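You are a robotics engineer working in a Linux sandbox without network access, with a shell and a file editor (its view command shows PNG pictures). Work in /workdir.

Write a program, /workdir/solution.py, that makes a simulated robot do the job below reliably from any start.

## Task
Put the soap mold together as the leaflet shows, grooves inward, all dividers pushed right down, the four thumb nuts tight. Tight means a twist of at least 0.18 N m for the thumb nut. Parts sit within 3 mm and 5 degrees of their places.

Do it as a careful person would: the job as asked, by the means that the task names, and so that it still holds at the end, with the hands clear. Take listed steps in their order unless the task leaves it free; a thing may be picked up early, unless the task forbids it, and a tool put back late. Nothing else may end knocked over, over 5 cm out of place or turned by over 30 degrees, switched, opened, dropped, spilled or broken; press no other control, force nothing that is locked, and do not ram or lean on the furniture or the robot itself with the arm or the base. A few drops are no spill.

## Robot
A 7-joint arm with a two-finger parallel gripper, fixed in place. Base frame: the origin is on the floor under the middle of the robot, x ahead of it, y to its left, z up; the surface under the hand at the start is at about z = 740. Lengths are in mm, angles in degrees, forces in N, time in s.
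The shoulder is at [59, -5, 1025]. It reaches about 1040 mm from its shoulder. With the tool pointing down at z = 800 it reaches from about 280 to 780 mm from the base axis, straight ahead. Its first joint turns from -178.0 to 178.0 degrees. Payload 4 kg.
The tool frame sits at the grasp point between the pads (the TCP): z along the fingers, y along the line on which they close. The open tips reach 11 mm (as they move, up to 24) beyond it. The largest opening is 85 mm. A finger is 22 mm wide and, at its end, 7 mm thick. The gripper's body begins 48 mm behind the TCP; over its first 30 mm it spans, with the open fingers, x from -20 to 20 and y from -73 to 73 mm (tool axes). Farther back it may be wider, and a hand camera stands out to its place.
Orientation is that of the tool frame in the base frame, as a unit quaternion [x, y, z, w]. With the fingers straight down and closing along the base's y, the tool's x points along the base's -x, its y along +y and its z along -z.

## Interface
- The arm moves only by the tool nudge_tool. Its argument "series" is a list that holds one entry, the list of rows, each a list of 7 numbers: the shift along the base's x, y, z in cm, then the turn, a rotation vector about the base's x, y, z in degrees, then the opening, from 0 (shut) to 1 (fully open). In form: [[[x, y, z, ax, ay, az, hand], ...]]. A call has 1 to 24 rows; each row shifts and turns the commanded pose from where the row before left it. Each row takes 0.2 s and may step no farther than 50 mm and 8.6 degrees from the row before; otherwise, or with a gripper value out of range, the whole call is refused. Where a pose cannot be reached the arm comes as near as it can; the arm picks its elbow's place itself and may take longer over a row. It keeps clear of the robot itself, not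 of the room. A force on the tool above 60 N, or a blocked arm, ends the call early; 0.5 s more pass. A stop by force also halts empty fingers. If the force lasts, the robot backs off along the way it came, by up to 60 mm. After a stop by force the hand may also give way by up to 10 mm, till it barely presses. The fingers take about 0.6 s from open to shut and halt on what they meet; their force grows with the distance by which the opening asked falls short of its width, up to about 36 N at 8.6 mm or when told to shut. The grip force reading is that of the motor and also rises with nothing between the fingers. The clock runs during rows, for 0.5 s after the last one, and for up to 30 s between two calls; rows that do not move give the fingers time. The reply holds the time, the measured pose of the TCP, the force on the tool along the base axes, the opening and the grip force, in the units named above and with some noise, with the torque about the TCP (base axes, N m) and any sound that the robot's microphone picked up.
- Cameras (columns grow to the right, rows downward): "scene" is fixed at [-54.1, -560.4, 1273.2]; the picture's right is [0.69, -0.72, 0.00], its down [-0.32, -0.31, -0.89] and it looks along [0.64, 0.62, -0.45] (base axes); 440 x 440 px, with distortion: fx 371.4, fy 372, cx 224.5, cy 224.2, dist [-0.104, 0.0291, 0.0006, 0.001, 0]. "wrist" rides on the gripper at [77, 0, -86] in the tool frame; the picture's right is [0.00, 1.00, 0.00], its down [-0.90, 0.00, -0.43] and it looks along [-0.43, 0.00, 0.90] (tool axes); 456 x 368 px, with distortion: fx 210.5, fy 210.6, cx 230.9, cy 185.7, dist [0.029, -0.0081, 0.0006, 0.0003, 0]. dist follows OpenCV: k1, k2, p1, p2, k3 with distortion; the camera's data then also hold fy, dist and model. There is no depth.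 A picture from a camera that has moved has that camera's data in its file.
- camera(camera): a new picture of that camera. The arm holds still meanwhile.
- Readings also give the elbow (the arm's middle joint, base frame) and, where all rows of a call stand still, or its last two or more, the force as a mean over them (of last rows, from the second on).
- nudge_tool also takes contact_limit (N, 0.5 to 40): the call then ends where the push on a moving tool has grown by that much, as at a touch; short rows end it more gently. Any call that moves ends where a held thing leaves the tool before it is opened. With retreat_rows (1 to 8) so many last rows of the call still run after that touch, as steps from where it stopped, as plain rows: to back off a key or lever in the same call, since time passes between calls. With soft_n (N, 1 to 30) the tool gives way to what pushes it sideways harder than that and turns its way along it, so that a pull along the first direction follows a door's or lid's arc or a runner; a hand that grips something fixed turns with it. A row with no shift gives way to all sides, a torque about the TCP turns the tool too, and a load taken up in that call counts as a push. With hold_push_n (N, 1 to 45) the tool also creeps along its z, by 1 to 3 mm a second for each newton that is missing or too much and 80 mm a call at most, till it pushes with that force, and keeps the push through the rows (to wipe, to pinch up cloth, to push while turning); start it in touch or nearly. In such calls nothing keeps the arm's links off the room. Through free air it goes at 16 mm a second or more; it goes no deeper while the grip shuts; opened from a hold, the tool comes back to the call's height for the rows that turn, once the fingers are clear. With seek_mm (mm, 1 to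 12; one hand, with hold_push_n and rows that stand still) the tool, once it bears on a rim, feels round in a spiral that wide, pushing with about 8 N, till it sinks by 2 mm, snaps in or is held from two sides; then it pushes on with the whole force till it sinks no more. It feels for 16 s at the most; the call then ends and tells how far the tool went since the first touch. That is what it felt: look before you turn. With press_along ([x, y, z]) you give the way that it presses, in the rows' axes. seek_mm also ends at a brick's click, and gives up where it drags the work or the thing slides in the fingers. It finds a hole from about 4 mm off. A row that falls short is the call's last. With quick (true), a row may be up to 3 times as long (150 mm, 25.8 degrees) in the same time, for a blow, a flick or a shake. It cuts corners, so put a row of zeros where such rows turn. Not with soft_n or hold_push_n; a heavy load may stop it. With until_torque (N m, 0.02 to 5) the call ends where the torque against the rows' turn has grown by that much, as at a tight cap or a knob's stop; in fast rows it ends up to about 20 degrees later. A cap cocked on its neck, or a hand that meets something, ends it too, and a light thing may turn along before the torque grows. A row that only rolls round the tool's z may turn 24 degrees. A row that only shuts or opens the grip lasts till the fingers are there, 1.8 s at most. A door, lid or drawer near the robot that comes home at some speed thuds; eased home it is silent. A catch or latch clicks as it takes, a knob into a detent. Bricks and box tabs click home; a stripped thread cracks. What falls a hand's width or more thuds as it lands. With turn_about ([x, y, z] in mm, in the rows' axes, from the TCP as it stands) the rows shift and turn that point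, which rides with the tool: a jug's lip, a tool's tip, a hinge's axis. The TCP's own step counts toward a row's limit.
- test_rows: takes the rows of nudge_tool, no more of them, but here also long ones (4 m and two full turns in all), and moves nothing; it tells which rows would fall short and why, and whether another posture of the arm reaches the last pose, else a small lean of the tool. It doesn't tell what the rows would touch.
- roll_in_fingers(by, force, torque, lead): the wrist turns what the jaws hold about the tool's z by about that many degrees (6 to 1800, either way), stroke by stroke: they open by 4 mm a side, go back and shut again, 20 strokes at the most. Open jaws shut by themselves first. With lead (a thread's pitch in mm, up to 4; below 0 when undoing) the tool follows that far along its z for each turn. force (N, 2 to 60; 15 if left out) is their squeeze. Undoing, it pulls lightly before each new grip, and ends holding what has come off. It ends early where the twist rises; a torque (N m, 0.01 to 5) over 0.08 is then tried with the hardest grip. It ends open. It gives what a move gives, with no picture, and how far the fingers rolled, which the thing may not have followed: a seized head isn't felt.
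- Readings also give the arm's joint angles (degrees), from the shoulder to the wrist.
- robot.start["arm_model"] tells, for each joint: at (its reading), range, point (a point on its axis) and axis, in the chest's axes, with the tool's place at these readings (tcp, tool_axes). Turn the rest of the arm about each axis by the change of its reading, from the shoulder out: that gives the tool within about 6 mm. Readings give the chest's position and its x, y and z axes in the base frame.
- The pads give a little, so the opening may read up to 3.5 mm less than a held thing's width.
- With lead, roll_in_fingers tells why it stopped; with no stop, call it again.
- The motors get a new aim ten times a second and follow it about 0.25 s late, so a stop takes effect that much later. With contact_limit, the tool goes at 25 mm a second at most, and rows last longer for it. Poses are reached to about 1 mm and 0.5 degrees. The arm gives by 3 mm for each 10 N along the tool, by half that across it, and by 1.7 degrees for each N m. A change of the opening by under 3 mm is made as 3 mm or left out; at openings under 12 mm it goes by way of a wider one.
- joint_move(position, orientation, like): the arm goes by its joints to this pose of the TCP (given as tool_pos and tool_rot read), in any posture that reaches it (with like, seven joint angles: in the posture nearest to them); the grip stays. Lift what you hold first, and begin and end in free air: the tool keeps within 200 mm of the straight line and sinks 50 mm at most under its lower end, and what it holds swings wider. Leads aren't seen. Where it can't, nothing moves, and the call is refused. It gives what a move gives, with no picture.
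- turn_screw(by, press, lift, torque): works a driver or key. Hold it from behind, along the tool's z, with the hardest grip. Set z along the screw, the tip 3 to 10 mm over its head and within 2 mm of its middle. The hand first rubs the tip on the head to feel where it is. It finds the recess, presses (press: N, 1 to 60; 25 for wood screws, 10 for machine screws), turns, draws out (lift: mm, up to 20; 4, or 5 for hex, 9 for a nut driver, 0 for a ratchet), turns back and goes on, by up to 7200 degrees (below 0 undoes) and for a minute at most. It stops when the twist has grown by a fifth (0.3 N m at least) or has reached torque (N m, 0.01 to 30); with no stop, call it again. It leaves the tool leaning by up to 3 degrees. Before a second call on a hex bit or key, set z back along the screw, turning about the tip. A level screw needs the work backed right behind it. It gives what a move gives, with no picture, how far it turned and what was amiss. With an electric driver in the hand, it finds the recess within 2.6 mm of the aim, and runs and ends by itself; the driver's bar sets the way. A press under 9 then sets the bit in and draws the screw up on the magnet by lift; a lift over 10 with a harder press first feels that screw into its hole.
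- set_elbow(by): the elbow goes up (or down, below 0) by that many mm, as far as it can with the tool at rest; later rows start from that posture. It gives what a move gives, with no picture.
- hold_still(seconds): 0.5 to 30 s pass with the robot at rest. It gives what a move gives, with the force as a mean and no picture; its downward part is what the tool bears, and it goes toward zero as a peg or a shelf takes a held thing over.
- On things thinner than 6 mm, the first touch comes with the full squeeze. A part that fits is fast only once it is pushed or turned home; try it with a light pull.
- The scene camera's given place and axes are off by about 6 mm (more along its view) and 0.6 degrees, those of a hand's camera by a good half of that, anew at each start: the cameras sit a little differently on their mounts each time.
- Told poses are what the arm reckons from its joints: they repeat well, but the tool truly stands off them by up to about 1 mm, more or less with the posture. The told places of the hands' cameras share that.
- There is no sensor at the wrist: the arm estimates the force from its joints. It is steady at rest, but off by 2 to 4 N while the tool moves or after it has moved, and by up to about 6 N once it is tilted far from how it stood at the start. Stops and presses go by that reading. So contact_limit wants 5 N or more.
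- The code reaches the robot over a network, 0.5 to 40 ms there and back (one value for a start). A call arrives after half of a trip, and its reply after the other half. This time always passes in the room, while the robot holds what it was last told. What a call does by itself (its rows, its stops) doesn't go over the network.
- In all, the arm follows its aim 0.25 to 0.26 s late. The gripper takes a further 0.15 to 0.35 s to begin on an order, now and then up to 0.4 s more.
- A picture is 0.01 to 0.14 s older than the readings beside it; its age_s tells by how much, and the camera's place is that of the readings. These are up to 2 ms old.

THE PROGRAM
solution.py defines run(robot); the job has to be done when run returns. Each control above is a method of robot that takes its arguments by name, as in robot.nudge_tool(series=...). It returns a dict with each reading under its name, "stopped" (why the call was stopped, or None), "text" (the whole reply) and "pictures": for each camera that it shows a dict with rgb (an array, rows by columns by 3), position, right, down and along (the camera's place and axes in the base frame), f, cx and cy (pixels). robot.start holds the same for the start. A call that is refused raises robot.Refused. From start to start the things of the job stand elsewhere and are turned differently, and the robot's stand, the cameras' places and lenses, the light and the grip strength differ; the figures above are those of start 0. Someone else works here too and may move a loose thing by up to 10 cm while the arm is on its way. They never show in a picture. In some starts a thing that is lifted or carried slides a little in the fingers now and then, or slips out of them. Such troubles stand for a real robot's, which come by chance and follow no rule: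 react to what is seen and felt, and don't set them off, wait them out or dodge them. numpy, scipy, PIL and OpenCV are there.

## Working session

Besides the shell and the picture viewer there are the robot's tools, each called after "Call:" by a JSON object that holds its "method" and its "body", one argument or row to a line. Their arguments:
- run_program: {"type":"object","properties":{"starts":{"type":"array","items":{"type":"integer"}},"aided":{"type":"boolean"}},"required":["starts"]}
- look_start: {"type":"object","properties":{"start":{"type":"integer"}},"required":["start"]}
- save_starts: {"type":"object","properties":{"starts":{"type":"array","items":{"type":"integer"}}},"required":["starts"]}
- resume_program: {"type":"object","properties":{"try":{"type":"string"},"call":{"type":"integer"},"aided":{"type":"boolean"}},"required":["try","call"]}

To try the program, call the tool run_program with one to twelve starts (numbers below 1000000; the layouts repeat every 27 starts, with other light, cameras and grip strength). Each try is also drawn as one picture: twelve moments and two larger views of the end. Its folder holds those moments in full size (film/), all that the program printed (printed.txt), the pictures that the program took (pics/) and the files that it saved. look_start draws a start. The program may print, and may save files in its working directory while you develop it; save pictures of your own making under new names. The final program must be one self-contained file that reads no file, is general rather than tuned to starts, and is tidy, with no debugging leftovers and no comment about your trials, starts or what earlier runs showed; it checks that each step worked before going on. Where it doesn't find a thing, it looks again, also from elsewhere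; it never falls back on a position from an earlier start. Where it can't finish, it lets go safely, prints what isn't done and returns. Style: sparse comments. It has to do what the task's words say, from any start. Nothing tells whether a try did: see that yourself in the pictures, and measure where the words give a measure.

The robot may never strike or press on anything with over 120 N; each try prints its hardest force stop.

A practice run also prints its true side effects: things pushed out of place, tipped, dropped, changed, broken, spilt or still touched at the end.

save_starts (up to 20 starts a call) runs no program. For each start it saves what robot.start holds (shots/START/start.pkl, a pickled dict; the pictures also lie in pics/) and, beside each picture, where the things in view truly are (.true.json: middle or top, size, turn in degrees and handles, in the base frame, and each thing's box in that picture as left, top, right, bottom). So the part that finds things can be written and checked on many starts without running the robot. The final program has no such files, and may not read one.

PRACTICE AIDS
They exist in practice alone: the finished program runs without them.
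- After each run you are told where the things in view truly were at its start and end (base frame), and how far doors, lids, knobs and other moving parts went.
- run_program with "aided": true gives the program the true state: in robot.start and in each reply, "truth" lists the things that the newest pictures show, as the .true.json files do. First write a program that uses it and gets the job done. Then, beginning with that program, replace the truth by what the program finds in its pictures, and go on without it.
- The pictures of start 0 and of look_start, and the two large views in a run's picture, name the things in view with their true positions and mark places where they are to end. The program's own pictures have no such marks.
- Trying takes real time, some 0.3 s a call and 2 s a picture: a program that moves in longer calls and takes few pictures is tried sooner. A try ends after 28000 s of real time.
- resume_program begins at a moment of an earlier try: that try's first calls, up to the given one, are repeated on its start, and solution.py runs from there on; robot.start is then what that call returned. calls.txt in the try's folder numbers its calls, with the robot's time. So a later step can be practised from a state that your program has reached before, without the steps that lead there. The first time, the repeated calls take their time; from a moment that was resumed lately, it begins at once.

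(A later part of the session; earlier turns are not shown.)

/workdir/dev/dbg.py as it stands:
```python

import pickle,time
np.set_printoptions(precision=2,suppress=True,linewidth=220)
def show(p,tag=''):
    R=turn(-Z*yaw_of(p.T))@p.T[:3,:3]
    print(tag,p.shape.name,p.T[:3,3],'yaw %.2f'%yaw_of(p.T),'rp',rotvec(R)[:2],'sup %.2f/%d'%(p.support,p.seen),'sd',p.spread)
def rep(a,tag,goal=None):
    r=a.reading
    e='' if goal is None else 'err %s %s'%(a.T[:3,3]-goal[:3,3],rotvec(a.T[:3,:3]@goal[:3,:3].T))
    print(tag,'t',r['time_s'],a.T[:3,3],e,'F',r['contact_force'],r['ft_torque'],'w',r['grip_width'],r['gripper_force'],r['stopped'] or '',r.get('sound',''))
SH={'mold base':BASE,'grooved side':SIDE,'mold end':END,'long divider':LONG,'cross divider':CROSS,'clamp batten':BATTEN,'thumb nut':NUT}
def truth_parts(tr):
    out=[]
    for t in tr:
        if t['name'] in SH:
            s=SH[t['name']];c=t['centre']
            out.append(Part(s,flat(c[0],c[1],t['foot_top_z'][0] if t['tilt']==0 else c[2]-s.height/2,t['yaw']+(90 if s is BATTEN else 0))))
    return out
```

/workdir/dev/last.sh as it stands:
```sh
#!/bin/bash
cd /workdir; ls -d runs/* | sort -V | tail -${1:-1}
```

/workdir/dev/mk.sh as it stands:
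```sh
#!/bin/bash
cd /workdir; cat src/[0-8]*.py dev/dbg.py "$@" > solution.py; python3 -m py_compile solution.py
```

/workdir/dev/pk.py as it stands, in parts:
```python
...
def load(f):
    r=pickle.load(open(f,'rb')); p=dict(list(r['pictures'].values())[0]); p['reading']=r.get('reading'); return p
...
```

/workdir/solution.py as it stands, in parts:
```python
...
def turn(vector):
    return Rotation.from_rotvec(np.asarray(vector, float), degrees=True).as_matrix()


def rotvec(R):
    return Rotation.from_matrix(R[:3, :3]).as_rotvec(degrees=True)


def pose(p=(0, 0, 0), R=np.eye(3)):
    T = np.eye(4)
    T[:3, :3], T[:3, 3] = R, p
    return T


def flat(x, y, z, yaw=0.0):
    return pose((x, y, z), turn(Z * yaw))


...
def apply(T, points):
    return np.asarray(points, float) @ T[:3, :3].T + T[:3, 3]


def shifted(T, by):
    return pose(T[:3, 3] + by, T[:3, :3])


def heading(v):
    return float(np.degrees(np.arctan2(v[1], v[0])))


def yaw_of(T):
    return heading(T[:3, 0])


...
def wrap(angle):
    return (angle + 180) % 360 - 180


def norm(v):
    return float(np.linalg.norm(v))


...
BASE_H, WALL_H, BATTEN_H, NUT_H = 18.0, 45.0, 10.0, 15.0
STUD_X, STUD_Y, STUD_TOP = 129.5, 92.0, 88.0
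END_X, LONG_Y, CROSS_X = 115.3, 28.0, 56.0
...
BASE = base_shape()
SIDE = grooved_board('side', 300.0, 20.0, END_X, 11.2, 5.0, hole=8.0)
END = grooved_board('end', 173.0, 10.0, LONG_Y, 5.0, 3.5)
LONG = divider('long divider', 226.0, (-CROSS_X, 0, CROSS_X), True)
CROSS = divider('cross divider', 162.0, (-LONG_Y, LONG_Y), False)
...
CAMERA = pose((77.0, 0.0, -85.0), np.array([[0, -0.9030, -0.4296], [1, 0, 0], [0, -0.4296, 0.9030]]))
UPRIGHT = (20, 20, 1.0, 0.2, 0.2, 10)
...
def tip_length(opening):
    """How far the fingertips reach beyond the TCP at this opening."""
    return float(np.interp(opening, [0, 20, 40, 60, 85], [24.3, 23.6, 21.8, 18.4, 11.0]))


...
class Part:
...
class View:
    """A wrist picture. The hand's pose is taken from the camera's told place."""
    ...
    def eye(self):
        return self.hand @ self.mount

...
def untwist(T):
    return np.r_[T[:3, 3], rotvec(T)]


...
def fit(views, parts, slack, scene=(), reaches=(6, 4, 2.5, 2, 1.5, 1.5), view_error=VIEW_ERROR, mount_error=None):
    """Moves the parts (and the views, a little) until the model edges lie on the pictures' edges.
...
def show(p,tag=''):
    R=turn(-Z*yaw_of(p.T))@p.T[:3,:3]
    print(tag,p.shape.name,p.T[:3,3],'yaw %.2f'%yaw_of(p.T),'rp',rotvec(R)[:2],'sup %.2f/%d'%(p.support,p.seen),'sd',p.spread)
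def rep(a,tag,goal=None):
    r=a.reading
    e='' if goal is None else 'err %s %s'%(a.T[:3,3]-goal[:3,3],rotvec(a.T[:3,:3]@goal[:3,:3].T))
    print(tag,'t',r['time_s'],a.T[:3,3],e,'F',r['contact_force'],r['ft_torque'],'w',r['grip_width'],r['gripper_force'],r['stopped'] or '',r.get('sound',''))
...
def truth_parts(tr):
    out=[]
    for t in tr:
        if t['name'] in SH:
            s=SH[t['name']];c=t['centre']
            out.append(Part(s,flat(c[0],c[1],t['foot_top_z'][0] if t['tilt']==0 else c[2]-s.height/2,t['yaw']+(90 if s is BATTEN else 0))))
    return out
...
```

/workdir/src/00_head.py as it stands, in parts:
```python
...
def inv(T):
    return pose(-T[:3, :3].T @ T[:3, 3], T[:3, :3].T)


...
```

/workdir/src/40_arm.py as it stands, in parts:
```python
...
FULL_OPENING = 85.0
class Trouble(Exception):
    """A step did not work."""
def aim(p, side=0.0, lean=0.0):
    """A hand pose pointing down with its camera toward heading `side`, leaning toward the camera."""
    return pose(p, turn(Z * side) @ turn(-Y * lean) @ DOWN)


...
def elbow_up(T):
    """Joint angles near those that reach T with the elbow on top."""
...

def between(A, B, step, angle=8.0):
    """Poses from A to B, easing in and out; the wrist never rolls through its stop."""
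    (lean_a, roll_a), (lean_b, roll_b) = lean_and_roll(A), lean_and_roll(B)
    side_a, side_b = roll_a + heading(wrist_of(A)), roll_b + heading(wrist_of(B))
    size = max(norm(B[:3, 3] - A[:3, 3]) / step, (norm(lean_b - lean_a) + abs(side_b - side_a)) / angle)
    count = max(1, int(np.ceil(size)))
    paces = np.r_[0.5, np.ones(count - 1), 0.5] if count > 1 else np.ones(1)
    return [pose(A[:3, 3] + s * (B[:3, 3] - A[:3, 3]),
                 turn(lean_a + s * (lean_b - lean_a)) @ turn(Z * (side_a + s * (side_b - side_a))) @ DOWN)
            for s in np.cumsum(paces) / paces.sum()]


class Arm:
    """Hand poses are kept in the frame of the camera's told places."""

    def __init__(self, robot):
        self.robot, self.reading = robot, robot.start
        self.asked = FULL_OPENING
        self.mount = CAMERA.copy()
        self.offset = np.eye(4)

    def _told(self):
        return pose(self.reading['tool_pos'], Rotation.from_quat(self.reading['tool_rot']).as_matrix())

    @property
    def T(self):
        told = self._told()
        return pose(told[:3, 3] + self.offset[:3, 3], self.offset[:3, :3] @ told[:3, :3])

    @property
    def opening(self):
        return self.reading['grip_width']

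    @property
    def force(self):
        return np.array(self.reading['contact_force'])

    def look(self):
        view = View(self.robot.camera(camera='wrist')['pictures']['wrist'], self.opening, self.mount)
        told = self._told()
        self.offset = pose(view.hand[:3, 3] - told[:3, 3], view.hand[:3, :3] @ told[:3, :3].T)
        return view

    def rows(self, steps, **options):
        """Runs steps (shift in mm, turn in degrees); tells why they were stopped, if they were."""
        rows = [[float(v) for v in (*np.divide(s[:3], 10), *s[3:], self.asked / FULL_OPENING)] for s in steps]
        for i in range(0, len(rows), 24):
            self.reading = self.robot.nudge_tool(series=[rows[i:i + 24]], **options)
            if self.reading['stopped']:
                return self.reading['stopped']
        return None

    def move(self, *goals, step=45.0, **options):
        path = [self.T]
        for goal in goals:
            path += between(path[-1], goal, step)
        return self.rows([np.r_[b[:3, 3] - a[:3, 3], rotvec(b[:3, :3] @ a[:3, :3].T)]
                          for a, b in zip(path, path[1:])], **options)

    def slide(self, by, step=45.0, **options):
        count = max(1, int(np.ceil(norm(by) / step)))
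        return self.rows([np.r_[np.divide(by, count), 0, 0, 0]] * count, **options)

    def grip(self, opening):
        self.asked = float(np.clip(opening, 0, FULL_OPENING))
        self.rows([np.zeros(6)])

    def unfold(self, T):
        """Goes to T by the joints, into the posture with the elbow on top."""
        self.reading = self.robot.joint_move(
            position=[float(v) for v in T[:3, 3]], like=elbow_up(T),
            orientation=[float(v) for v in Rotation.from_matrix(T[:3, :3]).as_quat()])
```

```bash
cd /workdir; head -52 $(dev/last.sh)/printed.txt | cut -c1-200
```

```text
 base [651.45 142.82 748.98] yaw -89.31 rp [-0.15 -0.03] sup 0.71/1548 sd [0.17 0.17 0.3  0.05 0.04 0.15]
[ 1.29  1.71 -2.48 -0.27  0.34  0.17]
to G t 23.8 [599.82 141.68 880.31] err [-0.18 -0.32  0.31] [ 0.02 -0.22 -0.14] F [-0.5, 0.5, -0.8] [-0.06, -0.17, -0.06] w 85.1 0.0  
to G t 24.5 [600.42 141.78 880.11] err [ 0.42 -0.22  0.11] [0.25 0.13 0.43] F [0.2, -0.8, -0.2] [0.14, -0.11, 0.02] w 85.1 0.1  
to G t 25.3 [600.32 142.08 879.01] err [ 0.32  0.08 -0.99] [-0.44  0.24 -0.14] F [-0.3, -0.2, -0.9] [0.03, -0.13, -0.07] w 85.1 0.0  
to G t 26.0 [599.32 141.88 880.51] err [-0.68 -0.12  0.51] [-0.09 -0.22 -0.14] F [0.1, 0.6, -0.8] [-0.06, -0.04, -0.03] w 85.1 0.0  
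[0.2, 0, 0] t 26.7 [599.52 141.88 880.51] err [-0.48 -0.12  0.51] [-0.09 -0.22 -0.14] F [0.1, 0.6, -0.7] [-0.05, -0.03, -0.02] w 85.1 0.1  
[0.2, 0, 0] t 27.4 [599.52 141.88 880.41] err [-0.48 -0.12  0.41] [-0.09 -0.22 -0.14] F [0.1, 0.6, -0.7] [-0.06, -0.04, -0.03] w 85.1 0.2  
[0.2, 0, 0] t 28.2 [600.22 142.78 880.41] err [0.22 0.78 0.41] [-0.09 -0.22 -0.14] F [0.0, 0.5, -0.7] [-0.01, -0.07, 0.01] w 85.1 0.1  
[-0.2, 0, 0] t 28.9 [600.12 142.68 880.31] err [0.12 0.68 0.31] [-0.09 -0.22 -0.14] F [0.0, 0.5, -0.7] [-0.01, -0.07, 0.01] w 85.1 0.1  
[-0.2, 0, 0] t 29.6 [600.12 142.68 880.41] err [0.12 0.68 0.41] [-0.09 -0.22 -0.14] F [0.0, 0.5, -0.7] [0.0, -0.06, 0.0] w 85.1 0.1  
[-0.2, 0, 0] t 30.3 [599.42 141.78 880.31] err [-0.58 -0.22  0.31] [-0.09 -0.22 -0.14] F [0.2, 1.0, -0.1] [-0.13, 0.06, 0.04] w 85.1 0.1  
[0, 0.2, 0] t 31.1 [599.52 141.98 880.41] err [-0.48 -0.02  0.41] [-0.09 -0.22 -0.14] F [0.2, 1.0, -0.1] [-0.13, 0.06, 0.04] w 85.1 0.1  
[0, 0.2, 0] t 31.8 [599.52 141.88 880.31] err [-0.48 -0.12  0.31] [-0.09 -0.22 -0.14] F [0.2, 1.0, -0.1] [-0.14, 0.05, 0.05] w 85.1 0.1  
[0, 0.2, 0] t 32.5 [600.02 142.68 880.31] err [0.02 0.68 0.31] [-0.09 -0.22 -0.14] F [0.3, 1.1, -0.2] [-0.18, 0.05, 0.0] w 85.1 0.0  
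[0, -0.2, 0] t 33.2 [600.02 142.58 880.21] err [0.02 0.58 0.21] [-0.09 -0.22 -0.14] F [0.3, 1.1, -0.2] [-0.19, 0.06, 0.01] w 85.1 0.1  
[0, -0.2, 0] t 34.0 [600.02 142.58 880.31] err [0.02 0.58 0.31] [-0.09 -0.22 -0.14] F [0.3, 1.1, -0.2] [-0.19, 0.05, 0.0] w 85.1 0.0  
[0, -0.2, 0] t 34.7 [599.22 142.08 880.31] err [-0.78  0.08  0.31] [-0.09 -0.22 -0.14] F [0.0, 0.1, 0.2] [-0.08, 0.04, -0.03] w 85.1 0.0  
[0, 1, 0] t 35.4 [600.12 142.68 880.61] err [0.12 0.68 0.61] [-0.09 -0.22 -0.14] F [-0.3, -0.7, -0.4] [0.0, 0.05, -0.06] w 85.1 0.1  
[0, -1, 0] t 36.1 [599.22 141.88 879.81] err [-0.78 -0.12 -0.19] [-0.09 -0.22 -0.14] F [-0.1, -0.9, 0.3] [0.05, 0.04, -0.06] w 85.1 0.0  
[1, 0, 0] t 36.9 [600.72 141.68 880.21] err [ 0.72 -0.32  0.21] [-0.09 -0.22 -0.14] F [-1.0, -0.8, 0.1] [0.13, -0.19, -0.05] w 85.1 0.1  
[-1, 0, 0] t 37.6 [599.82 142.58 879.91] err [-0.18  0.58 -0.09] [-0.09 -0.22 -0.14] F [-0.5, -0.9, -0.3] [0.19, -0.08, 0.0] w 85.1 0.0  
yaw 0.1 t 38.3 [599.86 142.66 880.18] err [-0.14  0.66  0.18] [-0.14 -0.24 -0.12] F [-0.5, -1.0, -0.3] [0.2, -0.09, 0.0] w 85.1 0.1  
yaw 0.1 t 39.1 [599.85 142.56 880.09] err [-0.15  0.56  0.09] [-0.14 -0.23 -0.13] F [-0.5, -0.9, -0.3] [0.19, -0.09, 0.0] w 85.1 0.0  
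yaw 0.1 t 39.8 [599.73 141.61 880.38] err [-0.27 -0.39  0.38] [ 0.11 -0.02  0.33] F [0.1, 0.3, -0.6] [0.04, -0.01, -0.01] w 85.1 0.1  
yaw -0.1 t 40.6 [599.76 141.73 880.65] err [-0.24 -0.27  0.65] [ 0.11 -0.04  0.32] F [-0.1, 0.5, -0.5] [0.02, -0.03, -0.02] w 85.1 0.0  
yaw -0.1 t 41.3 [599.65 141.72 880.56] err [-0.35 -0.28  0.56] [ 0.1  -0.03  0.33] F [-0.1, 0.5, -0.5] [0.01, -0.04, -0.02] w 85.1 0.0  
yaw -0.1 t 42.1 [599.63 141.62 880.37] err [-0.37 -0.38  0.37] [ 0.11 -0.02 -0.19] F [-0.2, 0.7, -0.2] [0.01, -0.05, 0.0] w 85.1 0.1  
down2 t 42.9 [599.43 141.42 878.17] err [-0.57 -0.58 -1.83] [ 0.11 -0.02 -0.19] F [-0.9, 1.0, 0.7] [-0.05, -0.09, 0.02] w 85.1 0.1  
down2 t 43.6 [599.43 141.32 876.07] err [-0.57 -0.68 -3.93] [ 0.11 -0.02 -0.19] F [-1.5, 1.1, 0.5] [-0.17, -0.24, 0.0] w 85.1 0.0  
down2 t 44.3 [599.53 141.52 873.87] err [-0.47 -0.48 -6.13] [ 0.11 -0.02 -0.19] F [-1.9, 0.7, 1.3] [-0.15, -0.3, -0.08] w 85.1 0.0  
down2 t 45.0 [599.33 141.42 871.77] err [-0.67 -0.58 -8.23] [ 0.11 -0.02 -0.19] F [-0.9, 0.7, -0.5] [-0.08, -0.21, -0.05] w 85.1 0.2  
down2 t 45.8 [599.63 141.62 870.67] err [-0.37 -0.38 -9.33] [ 0.11 -0.02 -0.19] F [-0.6, 1.3, 0.2] [-0.21, -0.18, -0.03] w 85.1 0.1  
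down20 t 48.3 [599.83 141.82 850.27] err [ -0.17  -0.18 -29.73] [ 0.11 -0.02 -0.19] F [0.1, -0.8, 0.9] [0.13, -0.02, 0.02] w 85.1 0.0  
up t 49.0 [599.63 142.12 880.57] err [-0.37  0.12  0.57] [ 0.11 -0.02 -0.19] F [0.1, -0.4, -1.6] [-0.03, -0.05, 0.03] w 85.1 0.1  
above t 52.2 [650.13 142.52 798.77]  F [-1.2, -0.3, -0.6] [0.07, -0.24, 0.04] w 0.0 26.7  
touch t 55.2 [650.63 142.42 790.57]  F [-2.6, -1.4, 3.3] [0.14, -0.42, 0.09] w 0.0 26.2 stopped in row 12: the force on the tool changed by as much as was asked; the commanded pose now lies on the row
time_s: 55.2
tool_pos: [651.4, 142.2, 790.9]
tool_rot: [1.0, 0.003, 0.0, -0.001]
contact_force: [-2.6, -1.4, 3.3]
ft_torque: [0.14, -0.42, 0.09]
grip_width: 0.0
gripper_force: 26.2
joint angles: [13.6, 54.5, 0.6, 67.9, -0.8, 57.6, -12.5]
elbow: [394.0, 76.0, 1268.9]
joints allow a turn about the tool's z of: [190.0, -220.0]
chest position: [0.0, -0.2, 1024.6]
chest axes: [[1.0, 0.0, 0.0], [0.0, 1.0, 0.0], [0.0, 0.0, 1.0]]
stopped in row 12: the force on the tool changed by as much as was asked; the commanded pose now lies on the row's line, as far along as the tool got
still t 56.1 [650.63 142.52 790.57]  F [-2.2, -1.4, 1.1] [0.16, -0.42, 0.08] w 0.0 26.5  
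push t 56.8 [650.83 142.52 790.47]  F [-2.1, -1.3, 3.2] [0.13, -0.38, 0.05] w 0.0 27.0  
```

```bash
cd /workdir; cat > dev/e4.py <<'EOF'
def run(robot):
    a=Arm(robot)
    a.unfold(aim([620,142,900]));a.move(aim([620,142,900],90))
    rng=np.random.default_rng(0);L=[]
    def do(tag,steps,**k):
        a.rows([np.array(s,float) for s in steps],**k);L.append((tag,np.sum(steps,0),a.reading))
    do('z',[[0]*6])
    for k in range(6):
        for d in(-3,-3,-3,9): do('vert',[[0,0,d,0,0,0]])
    for k in range(8):
        for d in(1,-1): do('x1',[[d,0,0,0,0,0]])
    for k in range(6):
        for d in(5,-5): do('x5',[[d,0,0,0,0,0]])
    for k in range(12): do('xs',[[.7,0,0,0,0,0]])
    for k in range(8): do('upback',[[0,0,3,0,0,0],[0,0,-3,0,0,0]])
    for k in range(8): do('upback.1',[[0,0,3,0,0,0],[0,.15,-3,0,0,0]])
    for k in range(10): do('down.2',[[0,.2,-2,0,0,0]])
    for k in range(6):
        for d in(1,-1): do('yaw',[[0,0,0,0,0,d]])
    for k in range(8): do('yawback',[[0,0,0,0,0,1],[0,0,0,0,0,-.95]])
    for k in range(8): do('yaw+z',[[0,0,2*(-1)**k,0,0,.06]])
    pickle.dump(L,open('L.pkl','wb'))
EOF
dev/mk.sh dev/e4.py
```

```text
(no output)
```

Call:
{"method": "run_program", "body": {
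  "starts": [1],
  "aided": true
}}

```text
start 1: the program ran to its end; ended at 100 s after 121 calls; force stops 0; side effects: none; picture: runs/008_start1/film.png
truly, at the start (base frame, mm): mold base middle [550.0, 96.0, 793.0], turned -90.0 degrees; grooved side middle [515.0, 296.0, 771.0], turned -180.0 degrees; mold end middle [515.0, 406.0, 771.0], turned -180.0 degrees; long divider middle [515.0, -104.0, 771.0], turned 0.0 degrees; clamp batten middle [570.0, 547.0, 753.0], turned -64.0 degrees; grooved side middle [635.0, 338.0, 771.0], turned 3.0 degrees; mold end middle [515.0, 451.0, 771.0], turned 0.0 degrees; long divider middle [515.0, -142.0, 771.0], turned 0.0 degrees; clamp batten middle [462.0, -298.0, 754.0], turned -88.0 degrees; cross divider middle [515.0, -180.0, 771.0], turned 0.0 degrees; cross divider middle [515.0, -218.0, 771.0], turned 0.0 degrees; cross divider middle [515.0, -256.0, 771.0], turned 0.0 degrees; thumb nut middle [395.0, 173.0, 756.0], turned 84.0 degrees; thumb nut middle [328.0, 154.0, 747.0], turned 157.0 degrees; thumb nut middle [336.0, 88.0, 751.0], turned 168.0 degrees; thumb nut middle [368.0, 39.0, 756.0], turned -115.0 degrees
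truly, at the end (base frame, mm): mold base middle [550.0, 96.0, 793.0], turned -90.0 degrees; grooved side middle [515.0, 296.0, 771.0], turned -180.0 degrees; mold end middle [515.0, 406.0, 771.0], turned -180.0 degrees; long divider middle [515.0, -104.0, 771.0], turned 0.0 degrees; grooved side middle [635.0, 338.0, 771.0], turned 3.0 degrees; mold end middle [515.0, 451.0, 771.0], turned 0.0 degrees; long divider middle [515.0, -142.0, 771.0], turned 0.0 degrees; clamp batten middle [462.0, -298.0, 754.0], turned -88.0 degrees; cross divider middle [515.0, -180.0, 771.0], turned 0.0 degrees; cross divider middle [515.0, -218.0, 771.0], turned 0.0 degrees; cross divider middle [515.0, -256.0, 771.0], turned 0.0 degrees; thumb nut middle [395.0, 173.0, 756.0], turned 84.0 degrees; thumb nut middle [328.0, 154.0, 747.0], turned 157.0 degrees; thumb nut middle [336.0, 88.0, 751.0], turned 168.0 degrees; thumb nut middle [368.0, 39.0, 756.0], turned -115.0 degrees; mold board middle [515.0, 96.0, 751.0], turned -90.0 degrees
```

```bash
cd /workdir; cat > dev/a4.py <<'EOF'
import pickle,sys,numpy as np,itertools
from scipy.spatial.transform import Rotation as Rot
L=pickle.load(open(sys.argv[1]+'/L.pkl','rb'))
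p0=np.array(L[0][2]['tool_pos']);R0=Rot.from_quat(L[0][2]['tool_rot']);c=np.zeros(6);rows=[]
for tag,d,r in L:
    c+=d;rows.append((tag,np.r_[r['tool_pos']-p0,(Rot.from_quat(r['tool_rot'])*R0.inv()).as_rotvec(degrees=True)]-c))
for tag,g in itertools.groupby(rows,lambda x:x[0]):
    E=np.array([x[1] for x in g]).T;print(tag)
    for n,e in zip('xyzabc',E):
        if np.ptp(e)>.05: print('  ',n,' '.join('%4.1f'%v for v in e))
EOF
python3 dev/a4.py $(dev/last.sh)
```

```text
z
vert
   x  0.0  0.0  0.1 -0.4  0.0  0.1 -0.1 -0.5 -0.2  0.0 -0.1 -0.4 -0.5 -0.3  0.0 -0.2 -0.1  0.0 -0.2  0.1 -0.3 -0.2 -0.1 -0.1
   y -0.3 -0.5 -0.2 -0.4 -0.2 -0.1 -0.3 -0.4 -0.4 -0.1 -0.2 -0.5 -0.5 -0.5 -0.5 -0.7 -0.5 -0.5 -0.7  0.2 -0.5 -0.4 -0.5 -0.5
   z -0.3 -0.3 -0.1  0.3 -0.2  0.3 -0.5  0.0  0.2 -0.1  0.4  0.5  0.2  0.0  0.4  0.2  0.2  0.2 -0.3  0.0 -0.2  0.1 -0.3  0.2
   a -0.1 -0.1  0.0  0.0 -0.1 -0.2 -0.1  0.0 -0.1 -0.2 -0.2  0.0 -0.1 -0.2 -0.2  0.0 -0.1 -0.2 -0.1  0.0 -0.2 -0.2 -0.1  0.0
   b  0.1  0.1  0.0  0.0  0.1  0.0  0.1  0.0  0.1  0.0  0.0  0.0  0.1  0.0  0.0  0.0  0.1  0.0  0.1  0.0  0.0  0.0  0.1  0.0
x1
   x  0.5 -0.2  0.3 -0.3  0.4  0.0  0.1  0.1  0.3  0.0  0.1 -0.1  0.3 -0.1  0.3  0.1
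   y -0.4 -0.2 -0.5 -0.3 -0.2 -0.3 -0.3 -0.5 -0.1 -0.4 -0.2 -0.3 -0.2 -0.2 -0.2 -0.4
   z  0.3  0.4  0.4  0.5  0.1  0.6  0.5  0.5  0.5  0.3  0.5  0.3  0.4  0.6  0.5  0.6
x5
   x  0.5  0.2 -0.4 -0.1 -0.1  0.0 -0.2 -0.5  0.3 -0.2  0.2 -0.4
   y -0.5 -0.4 -0.1 -0.7 -0.7 -0.3 -0.5 -0.1 -0.5 -0.2 -0.3  0.0
   z -0.2  0.2 -0.2  0.7  0.1 -0.3  0.3 -0.5  0.5  0.1  0.3 -0.1
   a  0.0  0.0 -0.1 -0.2 -0.1 -0.2 -0.1 -0.1  0.0  0.0  0.0 -0.2
   b  0.0  0.0  0.1  0.0  0.1  0.0  0.1  0.1  0.0  0.0  0.0  0.0
xs
   x -0.3 -0.3  0.0 -0.3  0.4  0.1  0.1 -0.6 -0.1 -0.6 -0.0 -0.0
   y -0.9  0.0 -1.0 -0.3 -0.1 -0.7  0.0 -0.1 -0.6 -0.2 -0.3 -0.5
   z  0.0 -0.2 -0.1  0.0 -0.2  0.3  0.1  0.1  0.1  0.3  0.7  0.5
   a  0.0  0.0  0.0  0.0 -0.1  0.0  0.0  0.0  0.0  0.0 -0.1  0.0
   b  0.0  0.0  0.0  0.0  0.1  0.0  0.0  0.0  0.0  0.0  0.1  0.0
upback
   x -0.2  0.4  0.2 -0.1 -0.3 -0.3 -0.4 -0.4
   y -0.7 -0.2 -0.2 -0.3 -0.2 -0.3 -0.3 -0.2
   z  0.5  0.5  0.2  0.1  0.1  0.2  0.2 -0.2
upback.1
   x -0.3 -0.2 -0.1 -0.2 -0.3  0.3  0.2  0.1
   y -0.4 -0.4 -0.4 -0.6 -0.9 -0.6 -1.0 -1.2
   z  0.1 -0.1  0.0  0.1  0.2  0.0 -0.1  0.0
   a -0.1  0.0  0.0  0.0  0.0  0.0  0.0  0.0
   b  0.1  0.0  0.0  0.0  0.0  0.0  0.0  0.0
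down.2
   x -0.1 -0.1  0.1 -0.0 -0.0  0.1  0.1 -0.0  0.2 -0.3
   y -1.3  0.2 -0.1 -0.3 -0.3 -0.9 -0.9 -0.7 -0.9 -0.4
   z  0.2 -0.3  0.5 -0.3  0.5  0.6 -0.1  0.3  0.4 -0.1
   a  0.0 -0.2  0.0 -0.1  0.0 -0.2 -0.1  0.0 -0.2 -0.1
   b  0.0  0.0  0.0  0.1  0.0  0.0  0.1  0.0  0.0  0.1
yaw
   x -0.2 -0.3 -0.2 -0.3 -0.1 -0.3 -0.1 -0.3 -0.2 -0.3 -0.2 -0.3
   y -0.6 -0.4 -0.6 -0.5 -0.7 -0.5 -0.7 -0.4 -0.7 -0.4 -0.7 -0.4
   z  0.1 -0.2  0.2  0.0  0.4  0.0  0.4  0.1  0.5  0.1  0.5  0.1
   a -0.2 -0.1 -0.2  0.0 -0.2 -0.1 -0.2 -0.1 -0.2 -0.1 -0.2 -0.1
   b  0.0  0.1  0.0  0.2  0.0  0.1  0.0  0.1  0.0  0.1  0.0  0.1
   c  0.1  0.0  0.1  0.1  0.1  0.1  0.1  0.0  0.1  0.0  0.1  0.1
yawback
   x -0.3 -0.2 -0.0 -0.1 -0.1 -0.1 -0.0 -0.0
   y -0.3 -0.3 -0.2 -0.4 -0.3 -0.5 -0.5 -0.5
   z  0.4  0.0  0.2  0.3  0.4  0.5  0.4  0.4
   a -0.2 -0.2 -0.2 -0.2 -0.2 -0.1 -0.1 -0.1
   b  0.0  0.0  0.0  0.0  0.0 -0.1 -0.1 -0.1
   c  0.0  0.1  0.0  0.1  0.1  0.0 -0.0  0.1
yaw+z
   x -0.0 -0.0 -0.1 -0.0 -0.1 -0.2 -0.0 -0.3
   y -0.4 -0.2 -0.6 -0.3 -0.5 -0.5 -0.4 -0.4
   z -0.1  0.4  0.3 -0.1  0.3 -0.1  0.4  0.1
   a -0.2 -0.2 -0.2 -0.1 -0.2 -0.1 -0.2 -0.1
   b -0.2 -0.2 -0.2 -0.1 -0.2 -0.1 -0.2 -0.1
   c  0.0 -0.0 -0.1 -0.2 -0.2  0.2  0.2  0.1
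```

```bash
cd /workdir
python3 - <<'EOF'
s=open('/workdir/src/40_arm.py').read()
i=s.index('class Arm:')
s=s[:i]+'''class Arm:
    def __init__(self, robot):
        self.robot, self.reading = robot, robot.start
        self.asked = FULL_OPENING
        self.mount = CAMERA.copy()
        self.aimed = self.T

    @property
    def T(self):
        return pose(self.reading['tool_pos'], Rotation.from_quat(self.reading['tool_rot']).as_matrix())

    @property
    def opening(self):
        return self.reading['grip_width']

    @property
    def force(self):
        return np.array(self.reading['contact_force'])

    def look(self):
        return View(self.robot.camera(camera='wrist')['pictures']['wrist'], self.opening, self.mount)

    def rows(self, steps, **options):
        """Runs steps (shift in mm, turn in degrees); tells why they were stopped, if they were."""
        for i in range(0, len(steps), 24):
            rows = [[float(v) for v in (*np.divide(s[:3], 10), *s[3:], self.asked / FULL_OPENING)]
                    for s in steps[i:i + 24]]
            self.reading = self.robot.nudge_tool(series=[rows], **options)
            if self.reading['stopped']:
                self.aimed = self.T
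                return self.reading['stopped']
            for s in steps[i:i + 24]:
                self.aimed = pose(self.aimed[:3, 3] + s[:3], turn(s[3:]) @ self.aimed[:3, :3])
        return None

    def move(self, *goals, step=45.0, **options):
        path = [self.aimed]
        for goal in goals:
            path += between(path[-1], goal, step)
        return self.rows([difference(a, b) for a, b in zip(path, path[1:])], **options)

    def slide(self, by, step=45.0, **options):
        count = max(1, int(np.ceil(norm(by) / step)))
        return self.rows([np.r_[np.divide(by, count), 0, 0, 0]] * count, **options)

    def grip(self, opening):
        self.asked = float(np.clip(opening, 0, FULL_OPENING))
        self.rows([np.zeros(6)])

    def unfold(self, T):
        """Goes to T by the joints, into the posture with the elbow on top."""
        self.reading = self.robot.joint_move(
            position=[float(v) for v in T[:3, 3]], like=elbow_up(T),
            orientation=[float(v) for v in Rotation.from_matrix(T[:3, :3]).as_quat()])
        self.aimed = self.T if self.reading['stopped'] else T

'''
s=s.replace('def between(','''def difference(A, B):
    return np.r_[B[:3, 3] - A[:3, 3], rotvec(B[:3, :3] @ A[:3, :3].T)]


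def between(''')
open('/workdir/src/40_arm.py','w').write(s)
EOF
cat > dev/e5.py <<'EOF'
FLIP=flat(0,0,0,180)
class X:
  def __init__(s,robot):
    s.a=a=Arm(robot);s.W=truth_parts(robot.start['truth']);s.base=[p for p in s.W if p.shape is BASE][0];s.placed=[]
    b=s.base.T[:3,3]*[1,1,0]
    if abs(wrap(yaw_of(s.base.T)+90))>90: s.base.T=s.base.T@FLIP
    a.unfold(aim(b+[-30,0,920]));V=[a.look()]
    for p,sd in [([0,0,900],100),([-50,-80,900],20),([0,0,900],-100),([-50,80,900],0)]:
        a.move(aim(b+p,sd));V.append(a.look())
    fit(V,[s.base],(20,20,.3,.2,.2,10),s.W,reaches=(10,7,4,3,2,1.5,1.5),mount_error=(4,4,4,.5,.5,.5));show(s.base);print(untwist(inv(CAMERA)@a.mount))
    s.base.T=flat(*s.base.T[:3,3],yaw_of(s.base.T))
  def over(s,T,z=900):
    a=s.a;up=lambda T:shifted(T,Z*max(0,z-T[2,3]))
    a.move(up(a.aimed),up(T),T)
  def measure(s):
    a=s.a;B=s.base.T;V=[]
    for p,sd in [([0,-15,135],90),([0,0,135],0),([0,0,135],180)]:
        s.over(aim(apply(B,p),yaw_of(B)+sd));V.append(a.look())
    fit(V,[s.base]+s.placed,[(5,5,.3,.1,.1,2)]+[(2,2,2,.5,.5,1)]*len(s.placed),s.W)
    for p in s.placed:
        q=Part(p.shape,inv(s.base.T)@p.T);q.support,q.seen,q.spread=p.support,p.seen,p.spread;show(q,'   rel')
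    show(s.base)
  def pick(s,part,flip,off,lean,depth=26,margin=16):
    a=s.a;sh=part.shape
    G=(FLIP if flip else np.eye(4))@aim([off,0,sh.height+tip_length(sh.width)-depth],0,lean)
    a.asked=85;s.over(shifted(part.T@G,Z*75));V=[a.look()]
    a.move(shifted(part.T@G,Z*35));V.append(a.look())
    fit(V,[part],UPRIGHT,s.W);show(part,'found')
    a.grip(sh.width+margin);goal=part.T@G
    a.move(shifted(goal,Z*30),goal,step=15);rep(a,'at grasp',goal)
    a.grip(0);rep(a,'gripped',goal)
    v=a.look();held=inv(v.hand)@part.T;print('expected',untwist(held@G))
    s.inhand(v,part,inv(G),G)
    a.slide(Z*20,step=10);rep(a,'lifted')
    return G
  def inhand(s,v,part,held,G):
    part.T=v.hand@held;fit([v],[part],(5,1,3,.1,3,.5),view_error=np.zeros(6));h=inv(v.hand)@part.T
    print('   inhand',untwist(inv(h@G)),'sup %.2f/%d'%(part.support,part.seen),part.spread);return h
  def insert(s,part,G,goal,rim,drop=0):
    a=s.a;H=shifted(goal,Z*(rim+3));held=inv(G)
    s.over(H@G,max(900,(H@G)[2,3]+25))
    for k in range(5):
        v=a.look();part.T=v.hand@held
        fit([v],[s.base]+s.placed,np.zeros(6),[part],view_error=np.array([1.5,1.5,.5,.05,.05,.3]));print('   viewfix',difference(v.told_hand,v.hand),[round(p.support,2) for p in [s.base]+s.placed])
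        s.inhand(v,part,held,G)
        part.T=v.hand@held;fit([v],[part],(5,1,.3,.1,.2,.5),view_error=np.zeros(6));held=inv(v.hand)@part.T
        e=untwist(inv(H)@part.T);print('  hover err',e)
        if abs(e[0])<.35 and abs(e[1])+abs(np.radians(e[5]))*part.shape.length/2<.4: break
        d=difference(v.hand,H@inv(held));d[2]+=(-1)**k*.7;a.rows([d])
    rep(a,'hover',a.aimed)
    for k in range(4):
        a.slide(-Z*1.75,step=1);rep(a,'probe',a.aimed)
    lag=a.T[2,3]-a.aimed[2,3]
    if lag>1.3:
        x,y=goal[:3,0],goal[:3,1]
        for r in(.8,1.4,2):
            pts=[np.r_[r*(x*np.cos(t)+y*np.sin(t)),0,0,r*.35*np.sin(2*t+r*3)] for t in np.arange(1,9)*np.pi/4]
            pts=[np.zeros(6)]+pts+[np.zeros(6)]
            a.rows([q-p for p,q in zip(pts,pts[1:])]);rep(a,'wiggle',a.aimed)
            lag=a.T[2,3]-a.aimed[2,3]
            if lag<1.3: break
        else: a.look();raise Trouble('blocked')
    rest=rim+3-7
    for k in range(4):
        a.slide(-Z*rest/4,step=3);rep(a,'down',a.aimed)
        if a.T[2,3]-a.aimed[2,3]>4: break
    for k in range(3): a.slide(-Z*2);rep(a,'press',a.aimed)
    v=a.look();s.inhand(v,part,held,G);print('  z over seat',part.T[2,3]-goal[2,3])
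    a.slide(Z*(a.T[2,3]-a.aimed[2,3]-1));a.grip(part.shape.width+14);rep(a,'open',a.aimed);a.slide(Z*50,step=20);a.asked=85
    part.T=goal;s.placed.append(part)
def run(robot):
    s=X(robot);a=s.a
    of=lambda sh:sorted([p for p in s.W if p.shape is sh],key=lambda p:abs(p.T[1,3]-s.base.T[1,3]))
    def flipof(p,side=0): return abs(wrap(yaw_of(p.T)-side))>90
    for p,y,yw in zip(of(SIDE),(-1,1),(0,180)):
        G=s.pick(p,flipof(p),35,5)
        s.insert(p,G,s.base.T@flat(0,y*(STUD_Y+.3),BASE_H,yw),STUD_TOP-BASE_H);s.measure()
    def through(pts,like):
        a_,b_=pts;c=(a_+b_)/2;yw=heading(b_-a_)
        if abs(wrap(yw-yaw_of(like)))>90: yw+=180
        return flat(c[0],c[1],like[2,3],yw)
    def nearest(parts,local,T): return [min(apply(q.T,local),key=lambda w:norm(w-T[:3,3])) for q in parts]
    sides=s.placed[:2]
    for p,x,yw in zip(of(END),(-1,1),(-90,90)):
        G=s.pick(p,flipof(p),0,15)
        T=s.base.T@flat(x*END_X,0,BASE_H,yw)
        s.insert(p,G,through(nearest(sides,[(END_X,5,0),(-END_X,5,0)],T),T),WALL_H);s.measure()
    ends=s.placed[2:4]
    for p,y in zip(of(LONG),(-1,1)):
        G=s.pick(p,flipof(p),0,0)
        T=s.base.T@flat(0,y*LONG_Y,BASE_H,0)
        s.insert(p,G,through(nearest(ends,[(LONG_Y,1.5,0),(-LONG_Y,1.5,0)],T),T),WALL_H);s.measure()
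    longs=s.placed[4:6]
    for p,x in zip(of(CROSS),(0,-1,1)):
        G=s.pick(p,flipof(p),0,0)
        T=s.base.T@flat(x*CROSS_X,0,BASE_H,90)
        s.insert(p,G,through(nearest(longs,[(c*CROSS_X,0,0) for c in(-1,0,1)],T),T),WALL_H);s.measure()
EOF
dev/mk.sh dev/e5.py
```

```text
(no output)
```

Call:
{"method": "run_program", "body": {
  "starts": [22],
  "aided": true
}}

```text
start 22: the program crashed; ended at 277 s after 236 calls; force stops 0; side effects: mould long2 is still touched; picture: runs/009_start22/film.png
truly, at the start (base frame, mm): mold base middle [600.0, 96.0, 793.0], turned -90.0 degrees; grooved side middle [565.0, 296.0, 771.0], turned 180.0 degrees; mold end middle [565.0, 406.0, 771.0], turned 180.0 degrees; long divider middle [565.0, -104.0, 771.0], turned 0.0 degrees; clamp batten middle [624.0, 573.0, 750.0], turned 73.0 degrees; grooved side middle [565.0, 351.0, 771.0], turned 0.0 degrees; mold end middle [565.0, 451.0, 771.0], turned 0.0 degrees; long divider middle [565.0, -142.0, 771.0], turned 0.0 degrees; clamp batten middle [543.0, -402.0, 745.0], turned 102.0 degrees; cross divider middle [565.0, -180.0, 771.0], turned 0.0 degrees; cross divider middle [565.0, -218.0, 771.0], turned 0.0 degrees; cross divider middle [565.0, -256.0, 771.0], turned 0.0 degrees; thumb nut middle [379.0, 213.0, 753.0], turned -88.0 degrees; thumb nut middle [405.0, 107.0, 756.0], turned -30.0 degrees; thumb nut middle [462.0, 70.0, 756.0], turned 93.0 degrees; thumb nut middle [440.0, 12.0, 756.0], turned -89.0 degrees
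truly, at the end (base frame, mm): mold base middle [589.0, 162.0, 793.0], turned -91.0 degrees; grooved side middle [496.0, 162.0, 789.0], turned -91.0 degrees; mold end middle [591.0, 277.0, 789.0], turned 180.0 degrees; long divider middle [604.0, 158.0, 769.0], turned -68.0 degrees; clamp batten middle [625.0, 573.0, 750.0], turned 73.0 degrees; grooved side middle [682.0, 161.0, 789.0], turned 89.0 degrees; mold end middle [590.0, 46.0, 812.0], turned -1.0 degrees; long divider middle [629.0, 114.0, 838.0], turned -90.0 degrees; clamp batten middle [543.0, -402.0, 745.0], turned 102.0 degrees; cross divider middle [565.0, -180.0, 771.0], turned 0.0 degrees; cross divider middle [565.0, -218.0, 771.0], turned 0.0 degrees; cross divider middle [565.0, -256.0, 771.0], turned 0.0 degrees; thumb nut middle [379.0, 213.0, 753.0], turned -88.0 degrees; thumb nut middle [405.0, 107.0, 756.0], turned -30.0 degrees; thumb nut middle [462.0, 70.0, 756.0], turned 93.0 degrees; thumb nut middle [440.0, 12.0, 756.0], turned -89.0 degrees
 np.float64(0.13), np.float64(0.54), np.float64(0.0), np.float64(0.0), np.float64(0.03)]
   inhand [-9.75 -0.02  0.03 -0.04  0.32 -0.58] sup 0.41/86 [4.79 0.1  2.99 0.07 2.98 0.08]
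  hover err [ 3.8   0.36 -1.34 -0.07  0.75 -0.53]
   viewfix [-0.82  0.94 -0.08 -0.   -0.    0.21] [np.float64(0.19), np.float64(0.13), np.float64(0.66), np.float64(0.0), np.float64(0.0), np.float64(0.06)]
   inhand [-14.63   0.09   0.15  -0.05   1.07  -0.29] sup 0.48/56 [2.5  0.09 2.25 0.1  2.72 0.08]
  hover err [ 3.16  1.22 -0.32  0.26  0.08  0.64]
   viewfix [-0.46  2.21 -0.07  0.   -0.    0.19] [np.float64(0.33), np.float64(0.14), np.float64(0.57), np.float64(0.0), np.float64(0.0), np.float64(0.1)]
   inhand [-14.64   0.02  -0.35  -0.08   0.48  -0.19] sup 0.44/55 [2.69 0.1  2.82 0.1  2.73 0.08]
  hover err [ 0.25 -0.28  0.1  -0.25 -0.21 -0.01]
hover t 266.1 [629.9 110.9 858.8] err [ 0.33  0.43 -0.74] [ 0.26 -0.1   0.29] F [1.4, -1.8, 4.9] [0.68, 0.15, -0.08] w 4.0 40.1  
probe t 267.2 [630.2 110.2 857.7] err [ 0.63 -0.27 -0.09] [ 0.43 -0.1   0.29] F [0.7, -2.4, 6.0] [0.52, 0.11, 0.08] w 4.0 40.0  
probe t 268.2 [630.  110.5 855.9] err [ 0.43  0.03 -0.14] [ 0.35 -0.19  0.29] F [1.1, -1.9, 5.2] [0.55, 0.05, -0.02] w 4.0 40.7  
probe t 269.1 [629.9 110.4 855.1] err [ 0.33 -0.07  0.81] [ 0.43 -0.1   0.29] F [-0.1, -1.4, 7.2] [0.51, 0.14, 0.03] w 4.0 40.5  
probe t 270.0 [630.  110.5 855.1] err [0.43 0.03 2.56] [ 0.26 -0.1   0.29] F [-1.1, -1.7, 9.5] [0.49, 0.17, 0.04] w 4.0 41.0  
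wiggle t 272.4 [629.9 111.  854.7] err [0.33 0.53 2.16] [ 0.35 -0.19  0.29] F [0.4, -0.6, 8.7] [0.36, 0.07, 0.03] w 4.0 40.2  
wiggle t 274.7 [629.8 112.6 854.4] err [0.23 2.13 1.86] [ 0.59 -0.27  0.13] F [-1.0, 0.7, 7.1] [0.48, 0.0, -0.15] w 4.0 40.5  
wiggle t 277.0 [629.1 112.4 854. ] err [-0.47  1.93  1.46] [ 0.51 -0.35  0.13] F [-0.2, 0.3, 7.5] [0.37, 0.11, -0.15] w 4.0 39.7  
Traceback (most recent call last):
  File "solution.py", line 601, in run
    s.insert(p,G,through(nearest(ends,[(LONG_Y,1.5,0),(-LONG_Y,1.5,0)],T),T),WALL_H);s.measure()
    ~~~~~~~~^^^^^^^^^^^^^^^^^^^^^^^^^^^^^^^^^^^^^^^^^^^^^^^^^^^^^^^^^^^^^^^^^^^^^^^^
  File "solution.py", line 571, in insert
    else: a.look();raise Trouble('blocked')
                   ^^^^^^^^^^^^^^^^^^^^^^^^
<run_path>.Trouble: blocked
```

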